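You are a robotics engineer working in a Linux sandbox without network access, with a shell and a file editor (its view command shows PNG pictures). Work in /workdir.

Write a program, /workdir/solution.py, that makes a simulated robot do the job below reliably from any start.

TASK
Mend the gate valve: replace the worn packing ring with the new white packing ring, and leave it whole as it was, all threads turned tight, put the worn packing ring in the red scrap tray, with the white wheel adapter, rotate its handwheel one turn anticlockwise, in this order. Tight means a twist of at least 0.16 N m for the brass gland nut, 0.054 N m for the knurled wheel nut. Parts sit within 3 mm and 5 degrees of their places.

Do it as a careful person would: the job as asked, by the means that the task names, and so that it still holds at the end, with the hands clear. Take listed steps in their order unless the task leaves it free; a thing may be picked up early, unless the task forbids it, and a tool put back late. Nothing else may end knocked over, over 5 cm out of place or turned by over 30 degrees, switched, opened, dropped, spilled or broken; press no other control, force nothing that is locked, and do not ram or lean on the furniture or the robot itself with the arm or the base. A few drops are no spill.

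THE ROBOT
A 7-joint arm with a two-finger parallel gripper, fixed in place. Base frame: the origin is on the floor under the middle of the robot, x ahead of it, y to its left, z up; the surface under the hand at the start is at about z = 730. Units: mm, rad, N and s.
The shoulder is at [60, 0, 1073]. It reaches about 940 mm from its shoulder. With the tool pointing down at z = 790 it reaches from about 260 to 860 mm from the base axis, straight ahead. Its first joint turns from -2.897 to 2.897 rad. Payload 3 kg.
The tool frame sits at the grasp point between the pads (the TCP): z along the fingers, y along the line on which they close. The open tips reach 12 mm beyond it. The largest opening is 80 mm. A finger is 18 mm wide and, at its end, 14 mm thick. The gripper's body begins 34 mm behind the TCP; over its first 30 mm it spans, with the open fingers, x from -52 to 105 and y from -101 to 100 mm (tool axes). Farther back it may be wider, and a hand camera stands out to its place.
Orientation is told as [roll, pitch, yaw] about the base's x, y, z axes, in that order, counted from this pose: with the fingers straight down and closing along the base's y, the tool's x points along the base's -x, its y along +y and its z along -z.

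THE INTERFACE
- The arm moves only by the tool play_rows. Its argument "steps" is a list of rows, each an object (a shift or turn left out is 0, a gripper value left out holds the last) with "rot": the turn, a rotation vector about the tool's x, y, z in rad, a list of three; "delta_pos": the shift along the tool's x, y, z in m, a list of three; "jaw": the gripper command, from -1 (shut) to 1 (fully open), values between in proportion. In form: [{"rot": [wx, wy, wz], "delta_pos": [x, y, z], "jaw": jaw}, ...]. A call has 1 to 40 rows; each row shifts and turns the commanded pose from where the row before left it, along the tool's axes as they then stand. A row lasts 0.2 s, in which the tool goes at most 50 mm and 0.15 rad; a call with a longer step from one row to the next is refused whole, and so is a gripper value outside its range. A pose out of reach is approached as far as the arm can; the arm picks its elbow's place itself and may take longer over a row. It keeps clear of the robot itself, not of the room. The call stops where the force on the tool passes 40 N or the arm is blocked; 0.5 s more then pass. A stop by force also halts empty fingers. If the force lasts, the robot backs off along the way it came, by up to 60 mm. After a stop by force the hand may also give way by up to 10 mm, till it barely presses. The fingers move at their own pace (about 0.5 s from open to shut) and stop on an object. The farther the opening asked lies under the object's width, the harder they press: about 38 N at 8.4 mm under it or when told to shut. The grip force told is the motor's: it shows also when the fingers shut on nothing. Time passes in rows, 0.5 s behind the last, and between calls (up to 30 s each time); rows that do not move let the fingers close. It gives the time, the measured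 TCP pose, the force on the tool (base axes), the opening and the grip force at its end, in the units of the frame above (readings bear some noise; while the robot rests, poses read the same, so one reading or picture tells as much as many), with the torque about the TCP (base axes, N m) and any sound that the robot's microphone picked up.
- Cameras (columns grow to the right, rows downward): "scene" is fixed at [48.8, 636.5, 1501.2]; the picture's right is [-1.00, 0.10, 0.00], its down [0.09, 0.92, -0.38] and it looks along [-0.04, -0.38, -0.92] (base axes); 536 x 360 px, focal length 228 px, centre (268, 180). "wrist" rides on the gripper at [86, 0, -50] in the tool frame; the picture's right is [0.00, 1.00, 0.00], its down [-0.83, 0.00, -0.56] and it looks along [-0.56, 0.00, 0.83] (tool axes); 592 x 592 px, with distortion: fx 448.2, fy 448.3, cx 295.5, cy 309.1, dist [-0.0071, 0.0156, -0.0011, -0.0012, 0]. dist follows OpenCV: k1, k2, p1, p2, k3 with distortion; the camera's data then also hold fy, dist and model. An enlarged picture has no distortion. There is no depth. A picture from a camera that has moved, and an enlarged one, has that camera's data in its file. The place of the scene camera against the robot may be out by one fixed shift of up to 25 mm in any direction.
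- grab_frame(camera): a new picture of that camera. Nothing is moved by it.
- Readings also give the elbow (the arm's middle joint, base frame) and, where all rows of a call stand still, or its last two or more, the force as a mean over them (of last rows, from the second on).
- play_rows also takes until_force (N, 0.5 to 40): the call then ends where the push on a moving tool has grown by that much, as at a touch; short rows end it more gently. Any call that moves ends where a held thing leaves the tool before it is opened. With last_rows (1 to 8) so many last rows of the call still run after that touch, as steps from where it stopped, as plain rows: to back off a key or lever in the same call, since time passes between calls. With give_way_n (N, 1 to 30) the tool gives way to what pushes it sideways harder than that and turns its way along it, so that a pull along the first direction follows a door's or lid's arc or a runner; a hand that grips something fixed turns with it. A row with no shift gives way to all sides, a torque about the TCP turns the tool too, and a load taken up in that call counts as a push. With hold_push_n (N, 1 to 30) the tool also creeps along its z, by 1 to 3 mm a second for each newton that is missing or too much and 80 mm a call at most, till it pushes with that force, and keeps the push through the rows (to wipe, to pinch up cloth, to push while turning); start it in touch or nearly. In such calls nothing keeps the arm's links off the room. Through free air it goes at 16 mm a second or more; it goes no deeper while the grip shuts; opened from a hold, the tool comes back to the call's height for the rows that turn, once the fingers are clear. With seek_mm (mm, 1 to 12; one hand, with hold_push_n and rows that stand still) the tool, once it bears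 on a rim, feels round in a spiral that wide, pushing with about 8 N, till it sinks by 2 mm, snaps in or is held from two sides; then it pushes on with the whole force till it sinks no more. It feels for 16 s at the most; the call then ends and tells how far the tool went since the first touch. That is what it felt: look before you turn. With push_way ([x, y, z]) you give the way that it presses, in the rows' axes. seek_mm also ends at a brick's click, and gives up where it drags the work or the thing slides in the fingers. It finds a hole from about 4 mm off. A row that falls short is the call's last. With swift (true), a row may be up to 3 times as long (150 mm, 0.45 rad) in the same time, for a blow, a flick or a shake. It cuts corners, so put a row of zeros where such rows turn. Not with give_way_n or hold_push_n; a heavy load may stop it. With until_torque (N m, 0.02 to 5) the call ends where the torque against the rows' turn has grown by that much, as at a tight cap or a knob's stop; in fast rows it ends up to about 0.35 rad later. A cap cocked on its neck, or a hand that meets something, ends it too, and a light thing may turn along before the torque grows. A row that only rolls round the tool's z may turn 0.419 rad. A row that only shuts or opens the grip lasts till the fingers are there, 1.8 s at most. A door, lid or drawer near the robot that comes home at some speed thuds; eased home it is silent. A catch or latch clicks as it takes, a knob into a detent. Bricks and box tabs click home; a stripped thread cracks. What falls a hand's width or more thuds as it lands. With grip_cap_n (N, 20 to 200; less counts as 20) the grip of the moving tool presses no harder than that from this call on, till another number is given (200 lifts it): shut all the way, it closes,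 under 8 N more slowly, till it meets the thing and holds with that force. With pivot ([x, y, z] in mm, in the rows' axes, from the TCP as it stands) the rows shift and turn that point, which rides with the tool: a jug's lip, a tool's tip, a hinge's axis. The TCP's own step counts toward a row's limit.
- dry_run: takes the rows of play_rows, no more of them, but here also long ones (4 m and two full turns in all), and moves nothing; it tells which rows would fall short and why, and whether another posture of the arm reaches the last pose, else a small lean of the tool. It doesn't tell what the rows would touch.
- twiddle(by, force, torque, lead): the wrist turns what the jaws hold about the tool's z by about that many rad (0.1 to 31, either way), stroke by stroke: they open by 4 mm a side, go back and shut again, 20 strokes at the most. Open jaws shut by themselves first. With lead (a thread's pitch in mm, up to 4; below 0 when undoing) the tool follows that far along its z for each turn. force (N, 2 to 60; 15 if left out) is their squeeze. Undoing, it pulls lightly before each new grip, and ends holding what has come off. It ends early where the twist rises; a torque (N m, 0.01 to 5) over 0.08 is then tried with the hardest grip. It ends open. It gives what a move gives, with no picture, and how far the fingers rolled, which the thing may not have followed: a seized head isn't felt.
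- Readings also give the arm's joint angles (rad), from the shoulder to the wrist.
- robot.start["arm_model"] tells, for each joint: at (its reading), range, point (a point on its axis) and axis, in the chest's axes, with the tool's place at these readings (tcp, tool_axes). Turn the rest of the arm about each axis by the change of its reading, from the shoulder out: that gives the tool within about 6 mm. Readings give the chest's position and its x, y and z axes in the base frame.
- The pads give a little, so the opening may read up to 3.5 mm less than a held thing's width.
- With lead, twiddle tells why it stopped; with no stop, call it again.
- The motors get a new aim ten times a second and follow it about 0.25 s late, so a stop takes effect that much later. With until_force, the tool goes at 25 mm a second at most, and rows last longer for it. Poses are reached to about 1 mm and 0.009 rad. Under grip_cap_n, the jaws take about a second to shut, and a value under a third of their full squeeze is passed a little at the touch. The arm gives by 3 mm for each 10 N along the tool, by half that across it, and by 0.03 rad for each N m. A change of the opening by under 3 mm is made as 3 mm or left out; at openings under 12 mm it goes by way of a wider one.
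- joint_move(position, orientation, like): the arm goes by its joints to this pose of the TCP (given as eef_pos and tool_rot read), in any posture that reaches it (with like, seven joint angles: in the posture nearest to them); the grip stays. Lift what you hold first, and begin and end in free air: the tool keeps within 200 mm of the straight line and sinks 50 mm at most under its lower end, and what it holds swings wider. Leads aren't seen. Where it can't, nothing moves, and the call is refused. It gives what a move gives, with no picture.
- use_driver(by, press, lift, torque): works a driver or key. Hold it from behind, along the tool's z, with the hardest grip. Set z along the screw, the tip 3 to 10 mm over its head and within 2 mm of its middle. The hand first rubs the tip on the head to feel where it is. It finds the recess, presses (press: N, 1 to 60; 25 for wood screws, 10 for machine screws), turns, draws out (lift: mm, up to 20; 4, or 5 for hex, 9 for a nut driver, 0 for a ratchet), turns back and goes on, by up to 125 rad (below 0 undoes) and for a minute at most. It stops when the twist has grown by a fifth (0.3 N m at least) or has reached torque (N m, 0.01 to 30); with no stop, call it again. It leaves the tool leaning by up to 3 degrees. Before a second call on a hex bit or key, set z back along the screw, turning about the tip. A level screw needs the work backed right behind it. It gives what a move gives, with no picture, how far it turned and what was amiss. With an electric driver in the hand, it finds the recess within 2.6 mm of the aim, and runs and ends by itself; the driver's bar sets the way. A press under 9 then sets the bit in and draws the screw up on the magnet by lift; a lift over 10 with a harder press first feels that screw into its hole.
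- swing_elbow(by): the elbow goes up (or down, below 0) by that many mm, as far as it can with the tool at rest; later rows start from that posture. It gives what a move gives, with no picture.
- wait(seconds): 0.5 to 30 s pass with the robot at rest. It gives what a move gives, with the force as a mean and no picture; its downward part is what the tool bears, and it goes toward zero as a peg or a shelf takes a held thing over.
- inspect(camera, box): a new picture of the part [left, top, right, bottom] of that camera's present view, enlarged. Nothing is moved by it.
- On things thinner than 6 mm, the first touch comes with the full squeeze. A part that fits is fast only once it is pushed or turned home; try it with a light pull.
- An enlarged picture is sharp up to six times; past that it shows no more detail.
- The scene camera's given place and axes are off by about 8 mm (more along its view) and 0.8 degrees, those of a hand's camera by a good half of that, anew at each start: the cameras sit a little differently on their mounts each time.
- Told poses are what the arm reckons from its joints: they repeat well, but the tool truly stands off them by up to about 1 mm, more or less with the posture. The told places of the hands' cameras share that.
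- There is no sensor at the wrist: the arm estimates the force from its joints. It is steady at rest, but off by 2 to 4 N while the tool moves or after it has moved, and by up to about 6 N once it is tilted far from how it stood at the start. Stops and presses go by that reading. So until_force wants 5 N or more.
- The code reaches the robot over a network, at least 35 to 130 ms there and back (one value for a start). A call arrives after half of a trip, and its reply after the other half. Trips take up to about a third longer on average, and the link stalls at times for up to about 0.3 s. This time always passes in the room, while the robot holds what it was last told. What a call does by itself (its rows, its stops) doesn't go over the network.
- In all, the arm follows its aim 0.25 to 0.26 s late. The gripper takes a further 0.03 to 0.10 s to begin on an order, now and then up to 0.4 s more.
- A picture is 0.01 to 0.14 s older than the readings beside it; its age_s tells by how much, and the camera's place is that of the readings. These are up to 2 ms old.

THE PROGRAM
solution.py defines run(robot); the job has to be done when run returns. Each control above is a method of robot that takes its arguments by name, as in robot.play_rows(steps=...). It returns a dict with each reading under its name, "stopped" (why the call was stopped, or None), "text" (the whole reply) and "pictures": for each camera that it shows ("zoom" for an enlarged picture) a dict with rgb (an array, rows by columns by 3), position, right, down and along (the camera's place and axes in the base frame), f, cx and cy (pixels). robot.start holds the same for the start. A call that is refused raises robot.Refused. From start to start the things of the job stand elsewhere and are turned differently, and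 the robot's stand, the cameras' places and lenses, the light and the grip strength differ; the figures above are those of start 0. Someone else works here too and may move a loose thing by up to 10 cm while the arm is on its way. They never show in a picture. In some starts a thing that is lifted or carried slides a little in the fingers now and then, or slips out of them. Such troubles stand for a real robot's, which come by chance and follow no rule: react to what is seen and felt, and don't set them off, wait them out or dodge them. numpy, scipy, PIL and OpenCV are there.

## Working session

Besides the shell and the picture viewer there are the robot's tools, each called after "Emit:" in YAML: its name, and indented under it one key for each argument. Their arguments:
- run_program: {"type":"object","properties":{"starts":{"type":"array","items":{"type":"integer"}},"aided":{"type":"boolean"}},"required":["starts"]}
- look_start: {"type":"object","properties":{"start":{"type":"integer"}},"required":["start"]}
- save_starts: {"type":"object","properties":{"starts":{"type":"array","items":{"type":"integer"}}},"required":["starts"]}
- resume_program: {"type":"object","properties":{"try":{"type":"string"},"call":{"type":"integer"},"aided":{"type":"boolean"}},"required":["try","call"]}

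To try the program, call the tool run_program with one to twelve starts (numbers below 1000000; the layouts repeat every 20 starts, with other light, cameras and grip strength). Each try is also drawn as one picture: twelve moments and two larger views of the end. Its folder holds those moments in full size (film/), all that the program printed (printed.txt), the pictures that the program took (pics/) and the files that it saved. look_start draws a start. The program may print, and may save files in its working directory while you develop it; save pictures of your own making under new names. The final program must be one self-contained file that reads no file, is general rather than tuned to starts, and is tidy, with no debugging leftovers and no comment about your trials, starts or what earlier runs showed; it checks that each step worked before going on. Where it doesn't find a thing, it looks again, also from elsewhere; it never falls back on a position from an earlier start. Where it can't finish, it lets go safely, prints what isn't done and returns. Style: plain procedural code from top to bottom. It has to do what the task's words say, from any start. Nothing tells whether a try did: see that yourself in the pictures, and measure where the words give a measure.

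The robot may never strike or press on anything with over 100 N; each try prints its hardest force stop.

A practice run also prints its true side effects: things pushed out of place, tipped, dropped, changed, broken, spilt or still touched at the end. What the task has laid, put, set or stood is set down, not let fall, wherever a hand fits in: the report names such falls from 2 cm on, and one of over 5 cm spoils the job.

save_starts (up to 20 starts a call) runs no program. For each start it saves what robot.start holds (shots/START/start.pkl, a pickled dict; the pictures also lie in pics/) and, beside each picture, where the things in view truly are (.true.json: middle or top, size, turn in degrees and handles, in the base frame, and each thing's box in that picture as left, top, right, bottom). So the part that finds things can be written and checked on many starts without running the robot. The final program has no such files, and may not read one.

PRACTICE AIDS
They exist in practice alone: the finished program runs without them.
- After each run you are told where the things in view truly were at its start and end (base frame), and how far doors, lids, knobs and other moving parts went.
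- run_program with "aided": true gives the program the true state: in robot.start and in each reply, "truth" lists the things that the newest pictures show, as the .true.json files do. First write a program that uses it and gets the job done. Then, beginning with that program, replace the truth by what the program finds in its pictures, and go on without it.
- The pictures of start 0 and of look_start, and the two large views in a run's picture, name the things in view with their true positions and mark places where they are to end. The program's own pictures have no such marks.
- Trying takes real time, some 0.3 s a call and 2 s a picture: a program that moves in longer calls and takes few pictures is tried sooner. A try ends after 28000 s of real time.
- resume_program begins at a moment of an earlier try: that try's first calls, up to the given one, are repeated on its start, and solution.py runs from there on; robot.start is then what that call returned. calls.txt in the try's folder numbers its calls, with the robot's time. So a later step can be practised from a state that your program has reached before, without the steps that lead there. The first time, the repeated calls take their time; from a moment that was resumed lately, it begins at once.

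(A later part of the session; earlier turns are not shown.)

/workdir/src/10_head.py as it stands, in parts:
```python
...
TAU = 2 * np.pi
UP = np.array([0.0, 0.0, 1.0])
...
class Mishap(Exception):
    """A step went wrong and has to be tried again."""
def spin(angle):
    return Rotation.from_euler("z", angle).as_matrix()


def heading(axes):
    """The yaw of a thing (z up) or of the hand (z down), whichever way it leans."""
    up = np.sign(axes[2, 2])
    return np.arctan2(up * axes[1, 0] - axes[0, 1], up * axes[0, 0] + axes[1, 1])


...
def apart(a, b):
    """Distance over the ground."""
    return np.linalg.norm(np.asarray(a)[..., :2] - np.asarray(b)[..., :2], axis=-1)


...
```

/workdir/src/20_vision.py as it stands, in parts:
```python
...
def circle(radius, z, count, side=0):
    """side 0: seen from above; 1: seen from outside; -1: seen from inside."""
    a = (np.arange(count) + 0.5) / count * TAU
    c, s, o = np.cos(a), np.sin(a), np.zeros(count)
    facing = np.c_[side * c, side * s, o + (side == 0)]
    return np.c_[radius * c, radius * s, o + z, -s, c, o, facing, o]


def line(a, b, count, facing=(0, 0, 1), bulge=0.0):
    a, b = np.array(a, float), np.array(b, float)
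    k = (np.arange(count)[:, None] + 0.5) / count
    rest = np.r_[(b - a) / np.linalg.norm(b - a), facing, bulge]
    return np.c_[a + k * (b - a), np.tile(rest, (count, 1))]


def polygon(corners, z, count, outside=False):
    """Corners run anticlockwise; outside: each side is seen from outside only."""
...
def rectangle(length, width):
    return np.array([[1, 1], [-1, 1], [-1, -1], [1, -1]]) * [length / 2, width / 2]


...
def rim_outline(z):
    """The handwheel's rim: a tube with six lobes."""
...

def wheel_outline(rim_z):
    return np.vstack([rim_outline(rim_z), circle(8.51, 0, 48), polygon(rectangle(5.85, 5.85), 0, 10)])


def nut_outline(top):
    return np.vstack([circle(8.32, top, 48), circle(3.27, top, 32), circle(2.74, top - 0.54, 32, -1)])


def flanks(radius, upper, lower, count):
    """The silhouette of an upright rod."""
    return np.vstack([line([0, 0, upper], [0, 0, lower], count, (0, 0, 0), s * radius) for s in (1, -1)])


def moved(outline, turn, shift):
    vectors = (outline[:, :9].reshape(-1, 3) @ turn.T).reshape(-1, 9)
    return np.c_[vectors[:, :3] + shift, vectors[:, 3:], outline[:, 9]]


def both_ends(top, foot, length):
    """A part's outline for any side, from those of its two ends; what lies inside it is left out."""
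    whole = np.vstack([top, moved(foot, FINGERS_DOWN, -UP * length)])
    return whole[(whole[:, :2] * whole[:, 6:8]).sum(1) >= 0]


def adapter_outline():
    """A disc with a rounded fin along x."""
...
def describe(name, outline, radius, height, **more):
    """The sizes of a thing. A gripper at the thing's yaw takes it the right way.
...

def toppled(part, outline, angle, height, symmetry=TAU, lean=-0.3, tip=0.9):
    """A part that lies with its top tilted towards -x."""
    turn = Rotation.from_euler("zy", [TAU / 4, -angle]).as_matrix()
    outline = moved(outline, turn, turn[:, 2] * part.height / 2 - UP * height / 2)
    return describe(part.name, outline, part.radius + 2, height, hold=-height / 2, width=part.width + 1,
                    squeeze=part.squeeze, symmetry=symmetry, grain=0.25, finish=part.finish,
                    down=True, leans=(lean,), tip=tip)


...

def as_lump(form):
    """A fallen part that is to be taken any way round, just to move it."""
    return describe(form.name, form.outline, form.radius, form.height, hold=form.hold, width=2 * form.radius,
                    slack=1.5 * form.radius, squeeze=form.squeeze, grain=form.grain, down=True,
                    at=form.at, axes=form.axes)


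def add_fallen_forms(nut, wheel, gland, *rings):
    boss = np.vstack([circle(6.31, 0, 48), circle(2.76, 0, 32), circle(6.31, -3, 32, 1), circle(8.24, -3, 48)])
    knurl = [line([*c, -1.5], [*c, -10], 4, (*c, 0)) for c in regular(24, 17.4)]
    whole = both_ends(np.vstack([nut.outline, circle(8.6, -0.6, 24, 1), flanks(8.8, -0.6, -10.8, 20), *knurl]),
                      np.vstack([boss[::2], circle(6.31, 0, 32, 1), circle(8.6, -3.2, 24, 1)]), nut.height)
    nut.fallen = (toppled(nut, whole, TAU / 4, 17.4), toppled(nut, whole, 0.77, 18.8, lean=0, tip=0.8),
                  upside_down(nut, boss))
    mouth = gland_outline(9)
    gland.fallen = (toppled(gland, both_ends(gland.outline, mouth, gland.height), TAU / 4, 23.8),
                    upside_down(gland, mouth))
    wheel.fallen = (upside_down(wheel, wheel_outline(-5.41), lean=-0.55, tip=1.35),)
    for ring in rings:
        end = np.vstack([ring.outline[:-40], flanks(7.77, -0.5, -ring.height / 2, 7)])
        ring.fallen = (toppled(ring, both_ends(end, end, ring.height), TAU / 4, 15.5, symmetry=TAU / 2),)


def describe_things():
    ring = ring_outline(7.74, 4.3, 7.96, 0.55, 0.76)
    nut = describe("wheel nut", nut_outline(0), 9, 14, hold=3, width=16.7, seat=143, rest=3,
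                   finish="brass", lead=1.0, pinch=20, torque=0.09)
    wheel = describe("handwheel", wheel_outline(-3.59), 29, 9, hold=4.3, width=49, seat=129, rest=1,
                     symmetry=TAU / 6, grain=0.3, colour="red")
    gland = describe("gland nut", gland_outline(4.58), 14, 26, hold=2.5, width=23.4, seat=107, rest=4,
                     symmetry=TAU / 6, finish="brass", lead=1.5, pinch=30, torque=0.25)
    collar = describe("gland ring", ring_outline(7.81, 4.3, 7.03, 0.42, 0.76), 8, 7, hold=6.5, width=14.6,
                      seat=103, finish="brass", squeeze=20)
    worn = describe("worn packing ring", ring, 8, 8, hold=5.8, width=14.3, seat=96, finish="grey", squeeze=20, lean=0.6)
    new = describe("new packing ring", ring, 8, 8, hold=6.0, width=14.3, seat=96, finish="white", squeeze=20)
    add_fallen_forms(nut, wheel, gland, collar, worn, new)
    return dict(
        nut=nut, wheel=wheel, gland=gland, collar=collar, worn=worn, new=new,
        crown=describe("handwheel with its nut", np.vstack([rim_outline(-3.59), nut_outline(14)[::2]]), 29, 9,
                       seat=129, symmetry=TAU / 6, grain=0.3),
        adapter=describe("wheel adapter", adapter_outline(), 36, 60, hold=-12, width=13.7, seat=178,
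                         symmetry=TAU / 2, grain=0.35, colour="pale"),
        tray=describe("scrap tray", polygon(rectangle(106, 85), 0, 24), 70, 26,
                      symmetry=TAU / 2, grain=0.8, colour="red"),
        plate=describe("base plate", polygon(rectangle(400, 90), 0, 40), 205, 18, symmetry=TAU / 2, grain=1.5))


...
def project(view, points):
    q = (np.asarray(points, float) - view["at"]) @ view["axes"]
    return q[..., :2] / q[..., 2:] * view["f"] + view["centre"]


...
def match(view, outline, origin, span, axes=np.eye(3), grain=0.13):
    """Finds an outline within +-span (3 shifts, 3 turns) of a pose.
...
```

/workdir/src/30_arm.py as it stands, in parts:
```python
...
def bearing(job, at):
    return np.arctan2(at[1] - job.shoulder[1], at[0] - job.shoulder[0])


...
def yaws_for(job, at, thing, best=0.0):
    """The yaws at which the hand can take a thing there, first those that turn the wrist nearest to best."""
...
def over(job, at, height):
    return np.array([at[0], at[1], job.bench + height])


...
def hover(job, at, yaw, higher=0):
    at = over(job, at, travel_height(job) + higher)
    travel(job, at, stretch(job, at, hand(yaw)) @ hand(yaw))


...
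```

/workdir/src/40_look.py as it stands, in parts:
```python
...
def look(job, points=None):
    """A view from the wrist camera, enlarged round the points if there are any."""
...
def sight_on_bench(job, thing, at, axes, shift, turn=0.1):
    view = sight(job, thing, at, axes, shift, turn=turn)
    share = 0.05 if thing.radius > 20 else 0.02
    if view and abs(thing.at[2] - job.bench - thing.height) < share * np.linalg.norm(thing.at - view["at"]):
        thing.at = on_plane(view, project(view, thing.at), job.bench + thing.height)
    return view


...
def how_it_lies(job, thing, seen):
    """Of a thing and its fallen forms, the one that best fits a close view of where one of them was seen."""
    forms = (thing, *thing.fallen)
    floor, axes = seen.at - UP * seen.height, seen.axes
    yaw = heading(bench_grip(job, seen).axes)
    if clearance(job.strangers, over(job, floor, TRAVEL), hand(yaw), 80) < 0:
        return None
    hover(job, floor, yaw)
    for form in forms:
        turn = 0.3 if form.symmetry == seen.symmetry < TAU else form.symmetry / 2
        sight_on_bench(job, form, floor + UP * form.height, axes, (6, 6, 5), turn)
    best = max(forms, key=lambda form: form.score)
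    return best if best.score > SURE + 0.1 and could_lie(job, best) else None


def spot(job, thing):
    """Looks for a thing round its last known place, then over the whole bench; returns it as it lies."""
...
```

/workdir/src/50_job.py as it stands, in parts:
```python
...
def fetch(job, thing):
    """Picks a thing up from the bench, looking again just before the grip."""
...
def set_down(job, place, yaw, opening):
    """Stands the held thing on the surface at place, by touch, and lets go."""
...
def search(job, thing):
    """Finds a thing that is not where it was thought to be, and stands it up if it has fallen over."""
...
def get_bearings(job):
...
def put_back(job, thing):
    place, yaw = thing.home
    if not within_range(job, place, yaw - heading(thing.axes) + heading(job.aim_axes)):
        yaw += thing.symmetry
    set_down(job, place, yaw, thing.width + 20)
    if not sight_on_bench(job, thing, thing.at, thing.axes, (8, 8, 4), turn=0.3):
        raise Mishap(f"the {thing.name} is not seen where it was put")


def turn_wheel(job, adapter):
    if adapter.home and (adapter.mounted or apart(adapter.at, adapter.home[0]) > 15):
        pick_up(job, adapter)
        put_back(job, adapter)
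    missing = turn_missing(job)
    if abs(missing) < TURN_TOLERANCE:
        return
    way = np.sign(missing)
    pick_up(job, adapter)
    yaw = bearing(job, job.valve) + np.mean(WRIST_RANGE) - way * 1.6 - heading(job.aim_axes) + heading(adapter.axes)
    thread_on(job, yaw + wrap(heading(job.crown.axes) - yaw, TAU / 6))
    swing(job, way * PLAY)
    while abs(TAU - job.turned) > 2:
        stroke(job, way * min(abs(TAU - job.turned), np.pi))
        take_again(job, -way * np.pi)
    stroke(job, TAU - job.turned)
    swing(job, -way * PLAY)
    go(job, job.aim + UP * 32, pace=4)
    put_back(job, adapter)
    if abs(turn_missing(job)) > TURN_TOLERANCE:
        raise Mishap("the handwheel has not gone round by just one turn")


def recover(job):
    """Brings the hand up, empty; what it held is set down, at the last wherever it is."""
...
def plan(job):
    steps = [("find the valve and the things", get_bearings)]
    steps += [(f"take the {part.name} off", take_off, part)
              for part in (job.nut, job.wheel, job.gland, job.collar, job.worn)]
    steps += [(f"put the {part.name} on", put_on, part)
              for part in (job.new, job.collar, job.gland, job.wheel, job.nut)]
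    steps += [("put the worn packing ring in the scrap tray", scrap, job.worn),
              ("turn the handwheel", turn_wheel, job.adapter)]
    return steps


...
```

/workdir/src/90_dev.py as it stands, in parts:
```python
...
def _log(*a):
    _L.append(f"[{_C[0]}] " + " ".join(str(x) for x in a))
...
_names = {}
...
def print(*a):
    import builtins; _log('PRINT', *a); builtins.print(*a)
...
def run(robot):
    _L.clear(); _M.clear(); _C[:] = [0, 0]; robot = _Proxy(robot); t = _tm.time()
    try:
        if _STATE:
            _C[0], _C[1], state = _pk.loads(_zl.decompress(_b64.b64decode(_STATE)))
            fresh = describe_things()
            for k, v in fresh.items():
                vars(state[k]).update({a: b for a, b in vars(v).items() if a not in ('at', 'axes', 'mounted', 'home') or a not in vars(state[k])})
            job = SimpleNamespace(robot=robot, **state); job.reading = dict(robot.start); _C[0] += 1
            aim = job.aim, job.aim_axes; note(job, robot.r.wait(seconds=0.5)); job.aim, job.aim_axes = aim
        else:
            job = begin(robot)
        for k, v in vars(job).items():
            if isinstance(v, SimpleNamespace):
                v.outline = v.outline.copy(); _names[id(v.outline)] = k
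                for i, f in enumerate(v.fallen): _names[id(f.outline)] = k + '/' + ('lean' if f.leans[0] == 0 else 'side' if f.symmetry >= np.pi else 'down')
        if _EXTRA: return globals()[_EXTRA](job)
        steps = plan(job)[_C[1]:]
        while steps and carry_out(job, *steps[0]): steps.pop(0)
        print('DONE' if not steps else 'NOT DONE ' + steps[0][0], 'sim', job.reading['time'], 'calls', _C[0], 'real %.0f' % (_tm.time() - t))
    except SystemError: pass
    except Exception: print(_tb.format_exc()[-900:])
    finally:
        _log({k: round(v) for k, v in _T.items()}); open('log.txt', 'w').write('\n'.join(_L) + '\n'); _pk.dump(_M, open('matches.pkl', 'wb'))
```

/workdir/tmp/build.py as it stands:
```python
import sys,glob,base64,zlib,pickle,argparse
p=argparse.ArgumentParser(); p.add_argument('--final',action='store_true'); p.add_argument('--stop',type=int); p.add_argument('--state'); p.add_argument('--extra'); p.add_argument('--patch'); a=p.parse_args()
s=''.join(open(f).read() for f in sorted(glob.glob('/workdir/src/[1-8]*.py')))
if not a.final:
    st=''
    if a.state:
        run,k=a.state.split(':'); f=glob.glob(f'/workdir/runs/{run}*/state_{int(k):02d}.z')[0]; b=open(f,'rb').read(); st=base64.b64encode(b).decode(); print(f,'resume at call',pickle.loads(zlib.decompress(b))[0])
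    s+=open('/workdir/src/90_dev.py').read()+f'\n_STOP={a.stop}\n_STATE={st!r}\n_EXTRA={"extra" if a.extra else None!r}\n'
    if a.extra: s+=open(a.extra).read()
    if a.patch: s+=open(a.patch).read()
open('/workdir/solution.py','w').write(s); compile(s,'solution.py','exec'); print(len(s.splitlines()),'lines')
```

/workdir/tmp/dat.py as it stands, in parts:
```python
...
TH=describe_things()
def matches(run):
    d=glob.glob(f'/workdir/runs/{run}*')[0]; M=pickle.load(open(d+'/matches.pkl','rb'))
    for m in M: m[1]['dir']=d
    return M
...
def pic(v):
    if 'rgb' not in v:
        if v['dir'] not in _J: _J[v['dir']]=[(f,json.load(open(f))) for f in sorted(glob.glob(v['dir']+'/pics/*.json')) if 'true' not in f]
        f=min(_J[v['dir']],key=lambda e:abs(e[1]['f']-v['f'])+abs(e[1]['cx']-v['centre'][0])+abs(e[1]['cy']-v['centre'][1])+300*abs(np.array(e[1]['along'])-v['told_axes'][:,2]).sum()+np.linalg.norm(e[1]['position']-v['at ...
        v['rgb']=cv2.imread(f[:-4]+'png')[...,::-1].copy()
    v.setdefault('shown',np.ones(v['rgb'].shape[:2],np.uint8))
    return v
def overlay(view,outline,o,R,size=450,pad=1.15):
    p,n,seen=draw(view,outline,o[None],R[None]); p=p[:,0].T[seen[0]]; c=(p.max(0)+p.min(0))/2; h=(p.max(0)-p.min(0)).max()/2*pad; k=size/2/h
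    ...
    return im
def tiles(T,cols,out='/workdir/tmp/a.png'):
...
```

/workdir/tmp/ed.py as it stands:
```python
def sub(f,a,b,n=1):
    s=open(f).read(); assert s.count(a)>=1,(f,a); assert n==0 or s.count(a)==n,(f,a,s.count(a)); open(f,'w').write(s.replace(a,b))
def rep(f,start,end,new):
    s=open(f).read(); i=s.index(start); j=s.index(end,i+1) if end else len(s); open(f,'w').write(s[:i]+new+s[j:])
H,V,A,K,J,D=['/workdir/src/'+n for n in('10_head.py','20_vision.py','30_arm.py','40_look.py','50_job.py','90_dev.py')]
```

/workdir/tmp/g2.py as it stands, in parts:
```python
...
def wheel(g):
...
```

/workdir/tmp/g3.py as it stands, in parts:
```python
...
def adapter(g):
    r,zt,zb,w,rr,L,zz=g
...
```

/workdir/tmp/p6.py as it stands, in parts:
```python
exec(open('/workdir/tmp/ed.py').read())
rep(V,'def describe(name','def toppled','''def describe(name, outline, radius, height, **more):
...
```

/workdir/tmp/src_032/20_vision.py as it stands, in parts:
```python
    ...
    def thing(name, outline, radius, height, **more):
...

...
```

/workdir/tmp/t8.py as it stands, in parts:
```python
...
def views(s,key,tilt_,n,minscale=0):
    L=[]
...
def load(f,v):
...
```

```bash
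cd /workdir; cat > tmp/t24.py <<'E'
exec(open('/workdir/tmp/t8.py').read())
T=[]
for r in sorted(glob.glob('runs/034_*')+glob.glob('runs/037_*')):
    M=pickle.load(open(r+'/matches.pkl','rb')); L=[]
    for m in M:
        v=m[1]; t=[x for x in v['truth'] if 'handwheel' in x['name'] and 'centre' in x and 60<x['tilt']<120]
        if t and not v['held']:
            c=np.array(t[0]['centre'],float); p=project(v,c); s=v['f']/np.linalg.norm(c-v['at'])
            if (p>28*s).all() and (p<592-28*s).all(): v['dir']=r; L.append((s,v,c,t[0]))
    L.sort(key=lambda e:-e[0])
    if L: print(r,len(L),round(L[0][0],1),L[0][3])
    for l in L[:1]+L[len(L)//2:][:1]:
        T.append(overlay(pic(l[1]),circle(30,0,4),l[2],np.eye(3),260,1.6))
tiles(T,6)
E
python3 tmp/t24.py
```

```text
runs/034_start1 16 6.1 {'name': 'red practice handwheel', 'centre': [519.0, -209.0, 756.0], 'size': [58.0, 52.0, 10.0], 'yaw': 89.0, 'tilt': 90, 'foot_top_z': [718.0, 794.0]}
runs/034_start14 6 5.5 {'name': 'red practice handwheel', 'centre': [553.0, 61.0, 756.0], 'size': [58.0, 52.0, 10.0], 'yaw': -110.0, 'tilt': 90, 'foot_top_z': [730.0, 782.0]}
runs/034_start17 8 5.2 {'name': 'red practice handwheel', 'centre': [509.0, 133.0, 756.0], 'size': [58.0, 52.0, 10.0], 'yaw': -101.0, 'tilt': 90, 'foot_top_z': [730.0, 782.0]}
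runs/037_start2 8 4.8 {'name': 'red practice handwheel', 'centre': [305.0, 468.0, 756.0], 'size': [58.0, 52.0, 10.0], 'yaw': 51.0, 'tilt': 90, 'foot_top_z': [718.0, 794.0]}
runs/037_start3 4 5.8 {'name': 'red practice handwheel', 'centre': [567.0, 7.0, 756.0], 'size': [58.0, 52.0, 10.0], 'yaw': -18.0, 'tilt': 90, 'foot_top_z': [718.0, 794.0]}
```

View /workdir/tmp/a.png

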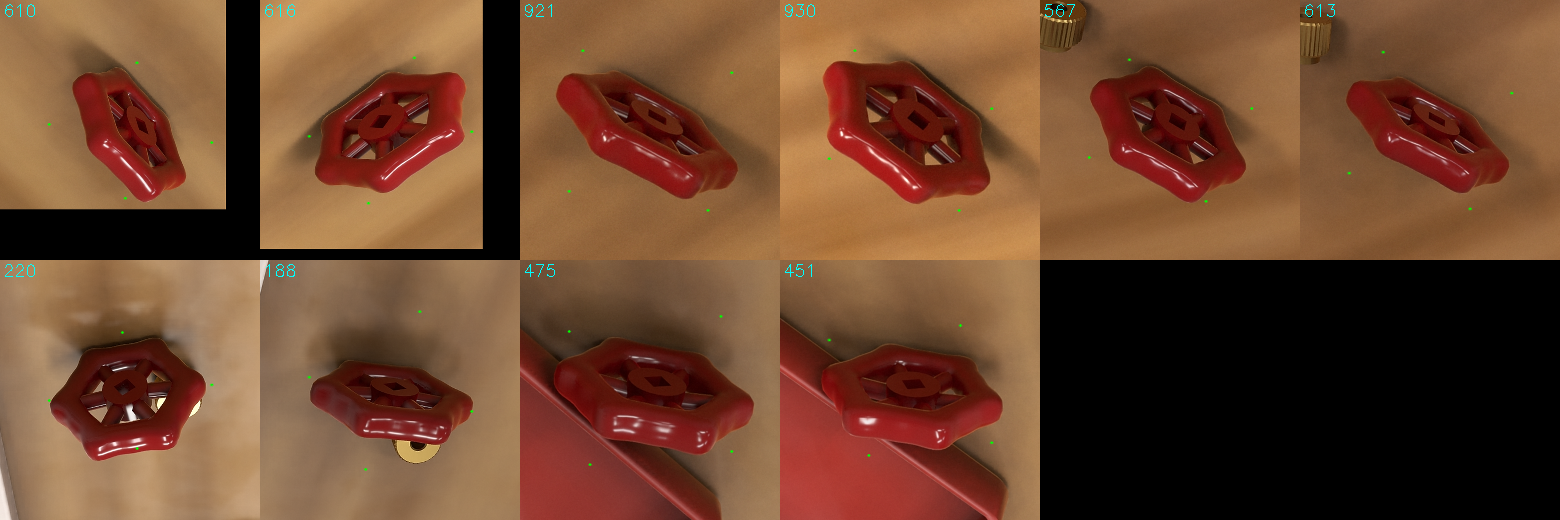

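```bash
cd /workdir; cat > tmp/x.py <<'E'
exec(open('tmp/ed.py').read())
rep(V,'def toppled(','def as_lump(','''def fallen_form(part, outline, radius, height, lean=-0.3, tip=0.9, **more):
    kept = dict(width=part.width, squeeze=part.squeeze, symmetry=part.symmetry, grain=part.grain,
                colour=part.colour, finish=part.finish)
    return describe(part.name, outline, radius, height, down=True, leans=(lean,), tip=tip, **{**kept, **more})


def upside_down(part, outline, **more):
    return fallen_form(part, outline, part.radius, part.height, **{"hold": -part.height / 3, **more})


def toppled(part, outline, angle, height, middle=None, **more):
    """A part that lies with its top tilted towards -x; it is taken so far from its top as middle says."""
    turn = Rotation.from_euler("zy", [TAU / 4, -angle]).as_matrix()
    outline = moved(outline, turn, turn[:, 2] * (middle or part.height / 2) - UP * height / 2)
    usual = dict(radius=part.radius + 2, hold=-height / 2, width=part.width + 1, symmetry=TAU,
                 grain=max(0.25, part.grain))
    return fallen_form(part, outline, height=height, **{**usual, **more})


''')
sub(V,'def add_fallen_forms(nut, wheel, gland, *rings):','def add_fallen_forms(adapter, nut, wheel, gland, *rings):')
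sub(V,'''    wheel.fallen = (upside_down(wheel, wheel_outline(-5.41), lean=-0.55, tip=1.35),)
''','''    back = wheel_outline(-5.41)
    wheel.fallen = (upside_down(wheel, back, lean=-0.55, tip=1.35),
                    toppled(wheel, both_ends(wheel.outline, back, wheel.height), TAU / 4, 52, width=57))
    cup = np.vstack([circle(36, 0, 60), circle(32, 0, 48), circle(11, -13, 16), circle(36, -16, 40, 1)])
    fin = [line([x, 2.1, -38], [x, 2.1, -6], 12, (0, 0, 0), np.copysign(4.9, x)) for x in (29.3, -29.3)]
    whole = both_ends(np.vstack([adapter.outline, flanks(36, -44, -60, 6), *fin]), cup, adapter.height)
    adapter.fallen = (upside_down(adapter, cup, hold=-8, width=72, symmetry=0),
                      toppled(adapter, whole, 2.18, 68.2, middle=52, radius=50, hold=-29, width=72,
                              lean=-0.55, tip=1.1))
''')
sub(V,'''    add_fallen_forms(nut, wheel, gland, collar, worn, new)
''','''    adapter = describe("wheel adapter", adapter_outline(), 36, 60, hold=-12, width=13.7, seat=178,
                       symmetry=TAU / 2, grain=0.35, colour="pale")
    add_fallen_forms(adapter, nut, wheel, gland, collar, worn, new)
''')
sub(V,'''collar=collar, worn=worn, new=new,
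''','''collar=collar, worn=worn, new=new, adapter=adapter,
''')
sub(V,'''        adapter=describe("wheel adapter", adapter_outline(), 36, 60, hold=-12, width=13.7, seat=178,
                         symmetry=TAU / 2, grain=0.35, colour="pale"),
''','')
sub(K,'''    for form in forms:
        turn = 0.3 if form.symmetry == seen.symmetry < TAU else form.symmetry / 2
        sight_on_bench(job, form, floor + UP * form.height, axes, (6, 6, 5), turn)''','''    doubt = max(6, thing.radius / 2)
    for form in forms:
        turn = 0.3 if form.symmetry == seen.symmetry < TAU else form.symmetry / 2
        sight_on_bench(job, form, floor + UP * form.height, axes, (doubt, doubt, 5), turn)''')
sub(J,'''    set_down(job, place, yaw, thing.width + 20)
    if not sight_on_bench(job, thing, thing.at, thing.axes, (8, 8, 4), turn=0.3):
        raise Mishap(f"the {thing.name} is not seen where it was put")
''','''    set_down(job, place, yaw, thing.width + 20)


def is_home(job, thing):
    place, yaw = thing.home
    thing.axes = spin(yaw)
    hover(job, place, yaws_for(job, place, thing)[0])
    return sight_on_bench(job, thing, place + UP * thing.height, thing.axes, (12, 12, 4), turn=0.2)


def tidy_up(job, thing):
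    if is_home(job, thing):
        return
    search(job, thing)
    fetch(job, thing)
    put_back(job, thing)
    if not is_home(job, thing):
        raise Mishap(f"the {thing.name} is not seen where it was put")
''')
sub(J,'''    if adapter.home and (adapter.mounted or apart(adapter.at, adapter.home[0]) > 15):
''','''    if adapter.mounted:
''')
sub(J,'''              ("turn the handwheel", turn_wheel, job.adapter)]''','''              ("turn the handwheel", turn_wheel, job.adapter),
              ("put the wheel adapter back", tidy_up, job.adapter)]''')
E
python3 tmp/x.py; cat > tmp/t25.py <<'E'
exec(open('/workdir/tmp/t8.py').read())
T=[]
L=views('039_start60','adapter',180,40)
for l in L[:1]+L[-1:]:
    v=pic(l[2]); f=TH['adapter'].fallen[0]
    r=match(v,f.outline,l[3]+UP*30,[18,18,5,0,0,0],np.eye(3),f.grain); print('cup',r[0]-l[3],r[2]); T.append(overlay(v,f.outline,r[0],r[1],300))
    for g in (TH['adapter'],TH['adapter'].fallen[1]):
        r=match(v,g.outline,l[3]+UP*(g.height-30),[18,18,5,0,0,g.symmetry/2],np.eye(3),g.grain); print('  other',r[2])
for r in sorted(glob.glob('runs/034_*')+glob.glob('runs/037_*')):
    M=pickle.load(open(r+'/matches.pkl','rb')); L=[]
    for m in M:
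        v=m[1]; t=[x for x in v['truth'] if 'handwheel' in x['name'] and 'centre' in x and 60<x['tilt']<120]
        if t and not v['held']:
            c=np.array(t[0]['centre'],float); p=project(v,c); s=v['f']/np.linalg.norm(c-v['at'])
            if (p>28*s).all() and (p<592-28*s).all(): v['dir']=r; L.append((s,v,c,t[0]))
    L.sort(key=lambda e:-e[0])
    for l in L[:1]+L[len(L)//2:][:1]:
        f=TH['wheel'].fallen[1]; v=pic(l[1]); t=time.time()
        m=match(v,f.outline,l[2]+UP*26,[14,14,5,0,0,np.pi],np.eye(3),f.grain)
        m2=match(v,f.outline,m[0],[3,3,3,0,0,.2],m[1]@spin(np.pi),f.grain)
        print(r,(m[0]-l[2]),'%.2f rev %.2f yaw %.0f true %.0f %.1fs'%(m[2],m2[2],np.degrees(heading(m[1])),l[3]['yaw'],time.time()-t))
        T.append(overlay(v,f.outline,m[0],m[1],300))
tiles(T,6)
E
python3 tmp/t25.py
```

```text
cup [-0.65 -1.22 29.2 ] 0.9646283189389478
  other 0.45983677355836833
  other 0.4765868608981047
cup [-0.11 -0.72 28.4 ] 0.9636174241715086
  other 0.6769592770159625
  other 0.45915970018161606
runs/034_start1 [-2.03 -1.05 28.12] 0.74 rev 0.53 yaw 180 true 89 2.4s
runs/034_start1 [-2.58  0.17 25.68] 0.69 rev 0.59 yaw 179 true 89 2.5s
runs/034_start14 [-2.38  0.33 29.47] 0.85 rev 0.63 yaw 159 true -110 2.4s
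runs/034_start14 [-3.49  0.4  27.86] 0.83 rev 0.62 yaw 159 true -110 2.2s
runs/034_start17 [-2.05  0.04 27.15] 0.83 rev 0.59 yaw 169 true -101 2.2s
runs/034_start17 [-1.97  0.02 28.18] 0.84 rev 0.61 yaw 169 true -101 2.1s
runs/037_start2 [-0.12  1.87 25.82] 0.62 rev 0.54 yaw -40 true 51 2.2s
runs/037_start2 [-1.01  0.47 26.87] 0.74 rev 0.58 yaw -39 true 51 2.2s
runs/037_start3 [-0.41 -1.23 30.51] 0.72 rev 0.58 yaw 72 true -18 2.1s
runs/037_start3 [-0.13  0.75 27.17] 0.67 rev 0.56 yaw 72 true -18 2.2s
```

View /workdir/tmp/a.png

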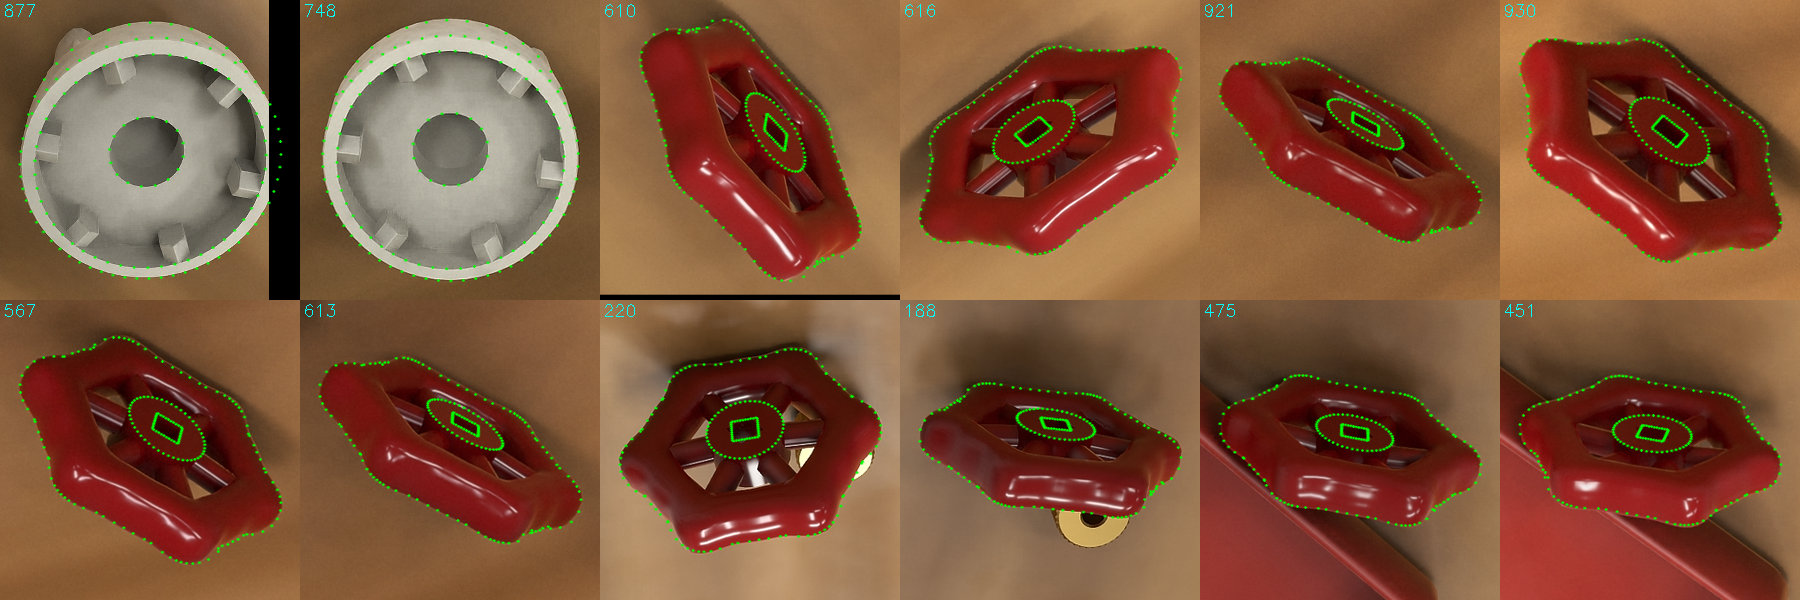

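```bash
cd /workdir; cat > tmp/x.py <<'E'
exec(open('tmp/ed.py').read())
rep(V,'def wheel_outline(','def nut_outline(','''def wheel_outline(rim_z, square=True):
    hole = [polygon(rectangle(5.85, 5.85), 0, 10)] if square else []
    return np.vstack([rim_outline(rim_z), circle(8.51, 0, 48), *hole])


''')
sub(V,'''    back = wheel_outline(-5.41)
    wheel.fallen = (upside_down(wheel, back, lean=-0.55, tip=1.35),
                    toppled(wheel, both_ends(wheel.outline, back, wheel.height), TAU / 4, 52, width=57))
''','''    whole = both_ends(wheel_outline(-3.59, square=False), wheel_outline(-5.41, square=False), wheel.height)
    wheel.fallen = (upside_down(wheel, wheel_outline(-5.41), lean=-0.55, tip=1.35),
                    toppled(wheel, whole, TAU / 4, 52, width=57))
''')
sub(D,"('lean' if f.leans[0] == 0 else 'side' if f.symmetry >= np.pi else 'down')","('lean' if f.leans[0] == 0 else 'side' if f.symmetry >= np.pi else 'down')")
E
python3 tmp/x.py; cat > tmp/e8.py <<'E'

def state(job, part):
    hover(job, part.at, bearing(job, part.at), 60); look(job)
    k = [n for n, v in vars(job).items() if v is part][0]
    t = [x.get('tilt') for x in _TR if _KEY[k] in x['name'] and 'centre' in x]
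    return k, t and t[0]
_tip = tip_over; _N = [0]
def tip_over(job, form):
    _N[0] += 1; return _tip(job, form)
def right(job, part):
    before = state(job, part); _N[0] = 0; t = job.reading['time']
    _log('STEP right', part.name)
    _carry(job, 'right', search, part)
    print(*before, '->', state(job, part)[1], 'tips', _N[0], '%.0f s' % (job.reading['time'] - t))
def lay(job):
    a = job.adapter
    f = fallen_form(a, moved(a.outline, spin(TAU / 4), 0), 36, 60, lean=-.55, tip=1.1, hold=-20, width=67)
    f.at, f.axes = a.at, a.axes @ spin(-TAU / 4); _names[id(f.outline)] = 'adapter'
    tip_over(job, f); a.at = f.at
def extra(job):
    get_bearings(job)
    a = job.adapter; a.home = (over(job, a.at, 0), heading(a.axes))
    for k in range(2):
        try:
            lay(job)
            if k:
                f = spot(job, a); f.shunned = (heading(f.axes),); f.tip = .45
                tip_over(job, f); a.at = f.at; f.tip = 1.1
        except (Mishap, job.robot.Refused) as e:
            print('SETUP', str(e)[:70]); recover(job); a.fallen[1].tip = 1.1
        right(job, a)
    print('tidy', _carry(job, 'tidy', tidy_up, a))
    if not (_carry(job, 'off', take_off, job.nut) and _carry(job, 'off', take_off, job.wheel)): return
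    part = job.wheel
    for k in range(2):
        try:
            up = upside_down(part, part.outline, lean=-.55, tip=1.35); up.at, up.axes = part.at, part.axes
            _names[id(up.outline)] = 'wheel'
            tip_over(job, up); part.at = up.at
        except (Mishap, job.robot.Refused) as e:
            print('SETUP', str(e)[:70]); recover(job)
        right(job, part)
def _carry(job, name, step, *things):
    for _ in range(3):
        try:
            step(job, *things); return True
        except (Mishap, job.robot.Refused) as mishap:
            print(f"  {str(mishap)[:64]}."); recover(job)
            if 'nowhere' in str(mishap): break
    return False
E
python3 tmp/build.py --extra tmp/e8.py
```

```text
1684 lines
```

Emit:
run_program:
  starts: [0,1,3,5,9]
  aided: true

```text
start 0: the program ran to its end; ended at 1036 s after 819 calls; force stops 1, the hardest at 40 N; side effects: none; picture: runs/040_start0/film.png
truly, at the start (base frame, mm): brass gland nut middle [364.0, 407.0, 824.0], turned -45.0 degrees; red practice handwheel middle [364.0, 407.0, 855.0], turned -45.0 degrees; knurled wheel nut middle [364.0, 407.0, 866.0], turned -45.0 degrees; red scrap tray top [324.0, 624.0, 734.0], turned 4.0 degrees; white wheel adapter middle [579.0, 438.0, 760.0], turned 123.0 degrees; brass valve stem middle [364.0, 407.0, 839.0], turned to -0.0 degrees (shut 0.0, open 1440.0); red scrap tray middle [324.0, 624.0, 743.0], turned 4.0 degrees
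truly, at the end (base frame, mm): brass gland nut middle [364.0, 407.0, 824.0], turned -45.0 degrees; red practice handwheel middle [592.0, 206.0, 735.0], turned -4.0 degrees; red scrap tray top [324.0, 624.0, 734.0], turned 4.0 degrees; white wheel adapter middle [579.0, 438.0, 760.0], turned 123.0 degrees; yellow ring carton middle [795.0, 4.0, 739.0], turned 35.0 degrees
truly, parts that move: brass valve stem turns from 0 (shut) to 1440 (open) degrees: -0 at the start, -0 to 0.1 on the way, 0 at the end; blue kit box inner wall turns from 90 (shut) to 0 (open) degrees: 0 at the start, 0 to 0 on the way, 0 at the end; blue kit box wall top turns from 90 (shut) to 0 (open) degrees: 0 at the start, 0 to 0 on the way, 0 at the end; blue kit box front wall turns from 90 (shut) to 0 (open) degrees: -0 at the start, -0 to -0 on the way, -0 at the end; blue kit box left front ear turns from 90 (shut) to 0 (open) degrees: 0 at the start, 0 to 0 on the way, 0 at the end
SETUP the hand met something on its way to the wheel adapter
  the wheel adapter is nowhere to be seen.
adapter 0 -> 0 tips 0 268 s
SETUP the hand met something on its way to the wheel adapter
  the wheel adapter is nowhere to be seen.
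adapter 0 -> 0 tips 0 340 s
tidy True
  the handwheel slipped out of the fingers.
  the handwheel slipped out of the fingers.
wheel 180 -> 0 tips 3 136 s
SETUP the handwheel slipped out of the fingers
wheel 0 -> 0 tips 0 10 s

start 1: the program ran to its end; ended at 418 s after 335 calls; force stops 0; side effects: none; picture: runs/040_start1/film.png
truly, at the start (base frame, mm): white packing ring middle [465.0, 350.0, 748.0], turned -90.0 degrees; brass gland nut middle [445.0, 80.0, 824.0], turned -90.0 degrees; red practice handwheel middle [445.0, 80.0, 855.0], turned -90.0 degrees; knurled wheel nut middle [445.0, 80.0, 866.0], turned -90.0 degrees; red scrap tray top [576.0, 210.0, 734.0], turned 145.0 degrees; white wheel adapter middle [545.0, 11.0, 760.0], turned 108.0 degrees; brass valve stem middle [445.0, 80.0, 839.0], turned to -0.0 degrees (shut 0.0, open 1440.0); red scrap tray middle [576.0, 210.0, 743.0], turned 145.0 degrees
truly, at the end (base frame, mm): brass gland nut middle [445.0, 80.0, 824.0], turned -90.0 degrees; red practice handwheel middle [532.0, -227.0, 735.0], turned 178.0 degrees; red scrap tray top [576.0, 210.0, 734.0], turned 145.0 degrees; white wheel adapter middle [545.0, 11.0, 760.0], turned 108.0 degrees
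truly, parts that move: brass valve stem turns from 0 (shut) to 1440 (open) degrees: -0 at the start, -0 to -0 on the way, 0 at the end; blue kit box inner wall turns from 90 (shut) to 0 (open) degrees: 0 at the start, 0 to 0 on the way, 0 at the end; blue kit box wall top turns from 90 (shut) to 0 (open) degrees: 0 at the start, 0 to 0 on the way, 0 at the end; blue kit box front wall turns from 90 (shut) to 0 (open) degrees: -0 at the start, -0 to -0 on the way, -0 at the end; blue kit box left front ear turns from 90 (shut) to 0 (open) degrees: 0 at the start, 0 to 0 on the way, 0 at the end
SETUP there is no room for the hand at the wheel adapter
adapter 0 -> 0 tips 0 12 s
SETUP there is no room for the hand at the wheel adapter
adapter 0 -> 0 tips 0 12 s
tidy True
wheel 180 -> 0 tips 1 50 s
wheel 180 -> 0 tips 1 48 s

start 3: the program ran to its end; ended at 387 s after 317 calls; force stops 0; side effects: none; picture: runs/040_start3/film.png
truly, at the start (base frame, mm): white packing ring middle [465.0, 250.0, 748.0], turned -90.0 degrees; brass gland nut middle [445.0, -20.0, 824.0], turned -90.0 degrees; red practice handwheel middle [445.0, -20.0, 855.0], turned -90.0 degrees; knurled wheel nut middle [445.0, -20.0, 866.0], turned -90.0 degrees; red scrap tray top [617.0, 48.0, 734.0], turned 130.0 degrees; white wheel adapter middle [583.0, -197.0, 760.0], turned -97.0 degrees; brass valve stem middle [445.0, -20.0, 839.0], turned to -0.0 degrees (shut 0.0, open 1440.0); red scrap tray middle [617.0, 48.0, 743.0], turned 130.0 degrees; leaflet middle [816.0, -53.0, 863.0], turned -90.0 degrees
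truly, at the end (base frame, mm): white packing ring middle [465.0, 250.0, 748.0], turned -90.0 degrees; brass gland nut middle [445.0, -20.0, 824.0], turned -90.0 degrees; red practice handwheel middle [425.0, -338.0, 735.0], turned -139.0 degrees; knurled wheel nut middle [549.0, 209.0, 737.0], turned 138.0 degrees; red scrap tray top [617.0, 48.0, 734.0], turned 130.0 degrees; white wheel adapter middle [583.0, -197.0, 760.0], turned -97.0 degrees; yellow ring carton middle [465.0, -610.0, 739.0], turned -10.0 degrees; blue kit box inner wall middle [485.0, -712.0, 731.0], turned to 0.0 degrees (shut 90.0, open 0.0)
truly, parts that move: brass valve stem turns from 0 (shut) to 1440 (open) degrees: -0 at the start, -0 to 0.1 on the way, 0.1 at the end; blue kit box inner wall turns from 90 (shut) to 0 (open) degrees: 0 at the start, 0 to 0 on the way, 0 at the end; blue kit box wall top turns from 90 (shut) to 0 (open) degrees: 0 at the start, 0 to 0 on the way, 0 at the end; blue kit box front wall turns from 90 (shut) to 0 (open) degrees: -0 at the start, -0 to -0 on the way, -0 at the end; blue kit box right front ear turns from 90 (shut) to 0 (open) degrees: 0 at the start, 0 to 0 on the way, 0 at the end; blue kit box left front ear turns from 90 (shut) to 0 (open) degrees: 0 at the start, 0 to 0 on the way, 0 at the end
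SETUP the hand met something on its way to the wheel adapter
adapter 0 -> 0 tips 0 10 s
SETUP the hand met something on its way to the wheel adapter
adapter 0 -> 0 tips 0 10 s
tidy True
wheel 180 -> 0 tips 1 60 s
SETUP the handwheel slipped out of the fingers
wheel 0 -> 0 tips 0 10 s

start 5: the program ran to its end; ended at 700 s after 548 calls; force stops 0; side effects: none; picture: runs/040_start5/film.png
truly, at the start (base frame, mm): brass gland nut middle [329.0, 442.0, 824.0], turned -45.0 degrees; red practice handwheel middle [329.0, 442.0, 855.0], turned -45.0 degrees; knurled wheel nut middle [329.0, 442.0, 866.0], turned -45.0 degrees; red scrap tray top [347.0, 653.0, 734.0], turned 100.0 degrees; white wheel adapter middle [584.0, 386.0, 760.0], turned -98.0 degrees; brass valve stem middle [329.0, 442.0, 839.0], turned to -0.0 degrees (shut 0.0, open 1440.0); red scrap tray middle [347.0, 653.0, 743.0], turned 100.0 degrees
truly, at the end (base frame, mm): brass gland nut middle [329.0, 442.0, 824.0], turned -45.0 degrees; red practice handwheel middle [630.0, 193.0, 735.0], turned -179.0 degrees; red scrap tray top [347.0, 653.0, 734.0], turned 100.0 degrees; white wheel adapter middle [586.0, 385.0, 760.0], turned -98.0 degrees; yellow ring carton middle [760.0, 39.0, 739.0], turned 35.0 degrees; blue kit box inner wall middle [846.0, -19.0, 731.0], turned to 0.0 degrees (shut 90.0, open 0.0); blue kit box wall top middle [862.0, -35.0, 731.0], turned to 0.0 degrees (shut 90.0, open 0.0); blue kit box front wall middle [878.0, -51.0, 731.0], turned to -0.0 degrees (shut 90.0, open 0.0); blue kit box right front ear middle [806.0, -121.0, 731.0], turned to 0.0 degrees (shut 90.0, open 0.0); blue kit box left front ear middle [949.0,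 21.0, 731.0], turned to 0.0 degrees (shut 90.0, open 0.0)
truly, parts that move: brass valve stem turns from 0 (shut) to 1440 (open) degrees: -0 at the start, -0 to 0.7 on the way, 0.7 at the end; blue kit box inner wall turns from 90 (shut) to 0 (open) degrees: 0 at the start, 0 to 0 on the way, 0 at the end; blue kit box left front ear turns from 90 (shut) to 0 (open) degrees: 0 at the start, 0 to 0 on the way, 0 at the end; blue kit box wall top turns from 90 (shut) to 0 (open) degrees: 0 at the start, 0 to 0 on the way, 0 at the end; blue kit box front wall turns from 90 (shut) to 0 (open) degrees: -0 at the start, -0 to -0 on the way, -0 at the end; blue kit box right front ear turns from 90 (shut) to 0 (open) degrees: 0 at the start, 0 to 0 on the way, 0 at the end
adapter 124 -> 0 tips 1 61 s
adapter 124 -> 0 tips 1 57 s
tidy True
wheel 180 -> 0 tips 1 57 s
wheel 180 -> 0 tips 1 59 s

start 9: the program ran to its end; ended at 769 s after 588 calls; force stops 0; side effects: none; picture: runs/040_start9/film.png
truly, at the start (base frame, mm): white packing ring middle [187.0, 541.0, 748.0], turned -45.0 degrees; brass gland nut middle [364.0, 336.0, 824.0], turned -45.0 degrees; red practice handwheel middle [364.0, 336.0, 855.0], turned -45.0 degrees; knurled wheel nut middle [364.0, 336.0, 866.0], turned -45.0 degrees; red scrap tray top [341.0, 548.0, 734.0], turned 3.0 degrees; white wheel adapter middle [607.0, 139.0, 760.0], turned 6.0 degrees; red scrap tray middle [341.0, 548.0, 743.0], turned 3.0 degrees
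truly, at the end (base frame, mm): brass gland nut middle [364.0, 336.0, 824.0], turned -45.0 degrees; red practice handwheel middle [496.0, 67.0, 735.0], turned 51.0 degrees; red scrap tray top [341.0, 548.0, 734.0], turned 3.0 degrees; white wheel adapter middle [715.0, 30.0, 752.0], turned 156.0 degrees; yellow ring carton middle [795.0, -67.0, 739.0], turned 35.0 degrees
truly, parts that move: brass valve stem turns from 0 (shut) to 1440 (open) degrees: -0 at the start, -0 to 0.1 on the way, 0 at the end; blue kit box inner wall turns from 90 (shut) to 0 (open) degrees: 0 at the start, 0 to 0 on the way, 0 at the end; blue kit box wall top turns from 90 (shut) to 0 (open) degrees: 0 at the start, 0 to 0 on the way, 0 at the end; blue kit box front wall turns from 90 (shut) to 0 (open) degrees: -0 at the start, -0 to -0 on the way, -0 at the end; blue kit box right front ear turns from 90 (shut) to 0 (open) degrees: 0 at the start, 0 to 0 on the way, 0 at the end; blue kit box left front ear turns from 90 (shut) to 0 (open) degrees: 0 at the start, 0 to 0 on the way, 0 at the end; blue kit box left side turns from 90 (shut) to 0 (open) degrees: 0 at the start, 0 to 0 on the way, 0 at the end; blue kit box right side turns from 90 (shut) to 0 (open) degrees: 0 at the start, 0 to 0 on the way, 0 at the end
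adapter 124 -> 0 tips 1 69 s
  the wheel adapter does not stay where it is seen.
  the wheel adapter does not stay where it is seen.
  the wheel adapter does not stay where it is seen.
adapter 124 -> 124 tips 3 61 s
  the wheel adapter does not stay where it is seen.
  the wheel adapter does not stay where it is seen.
  the wheel adapter does not stay where it is seen.
tidy False
wheel 180 -> 0 tips 1 72 s
wheel 180 -> 0 tips 1 62 s
```

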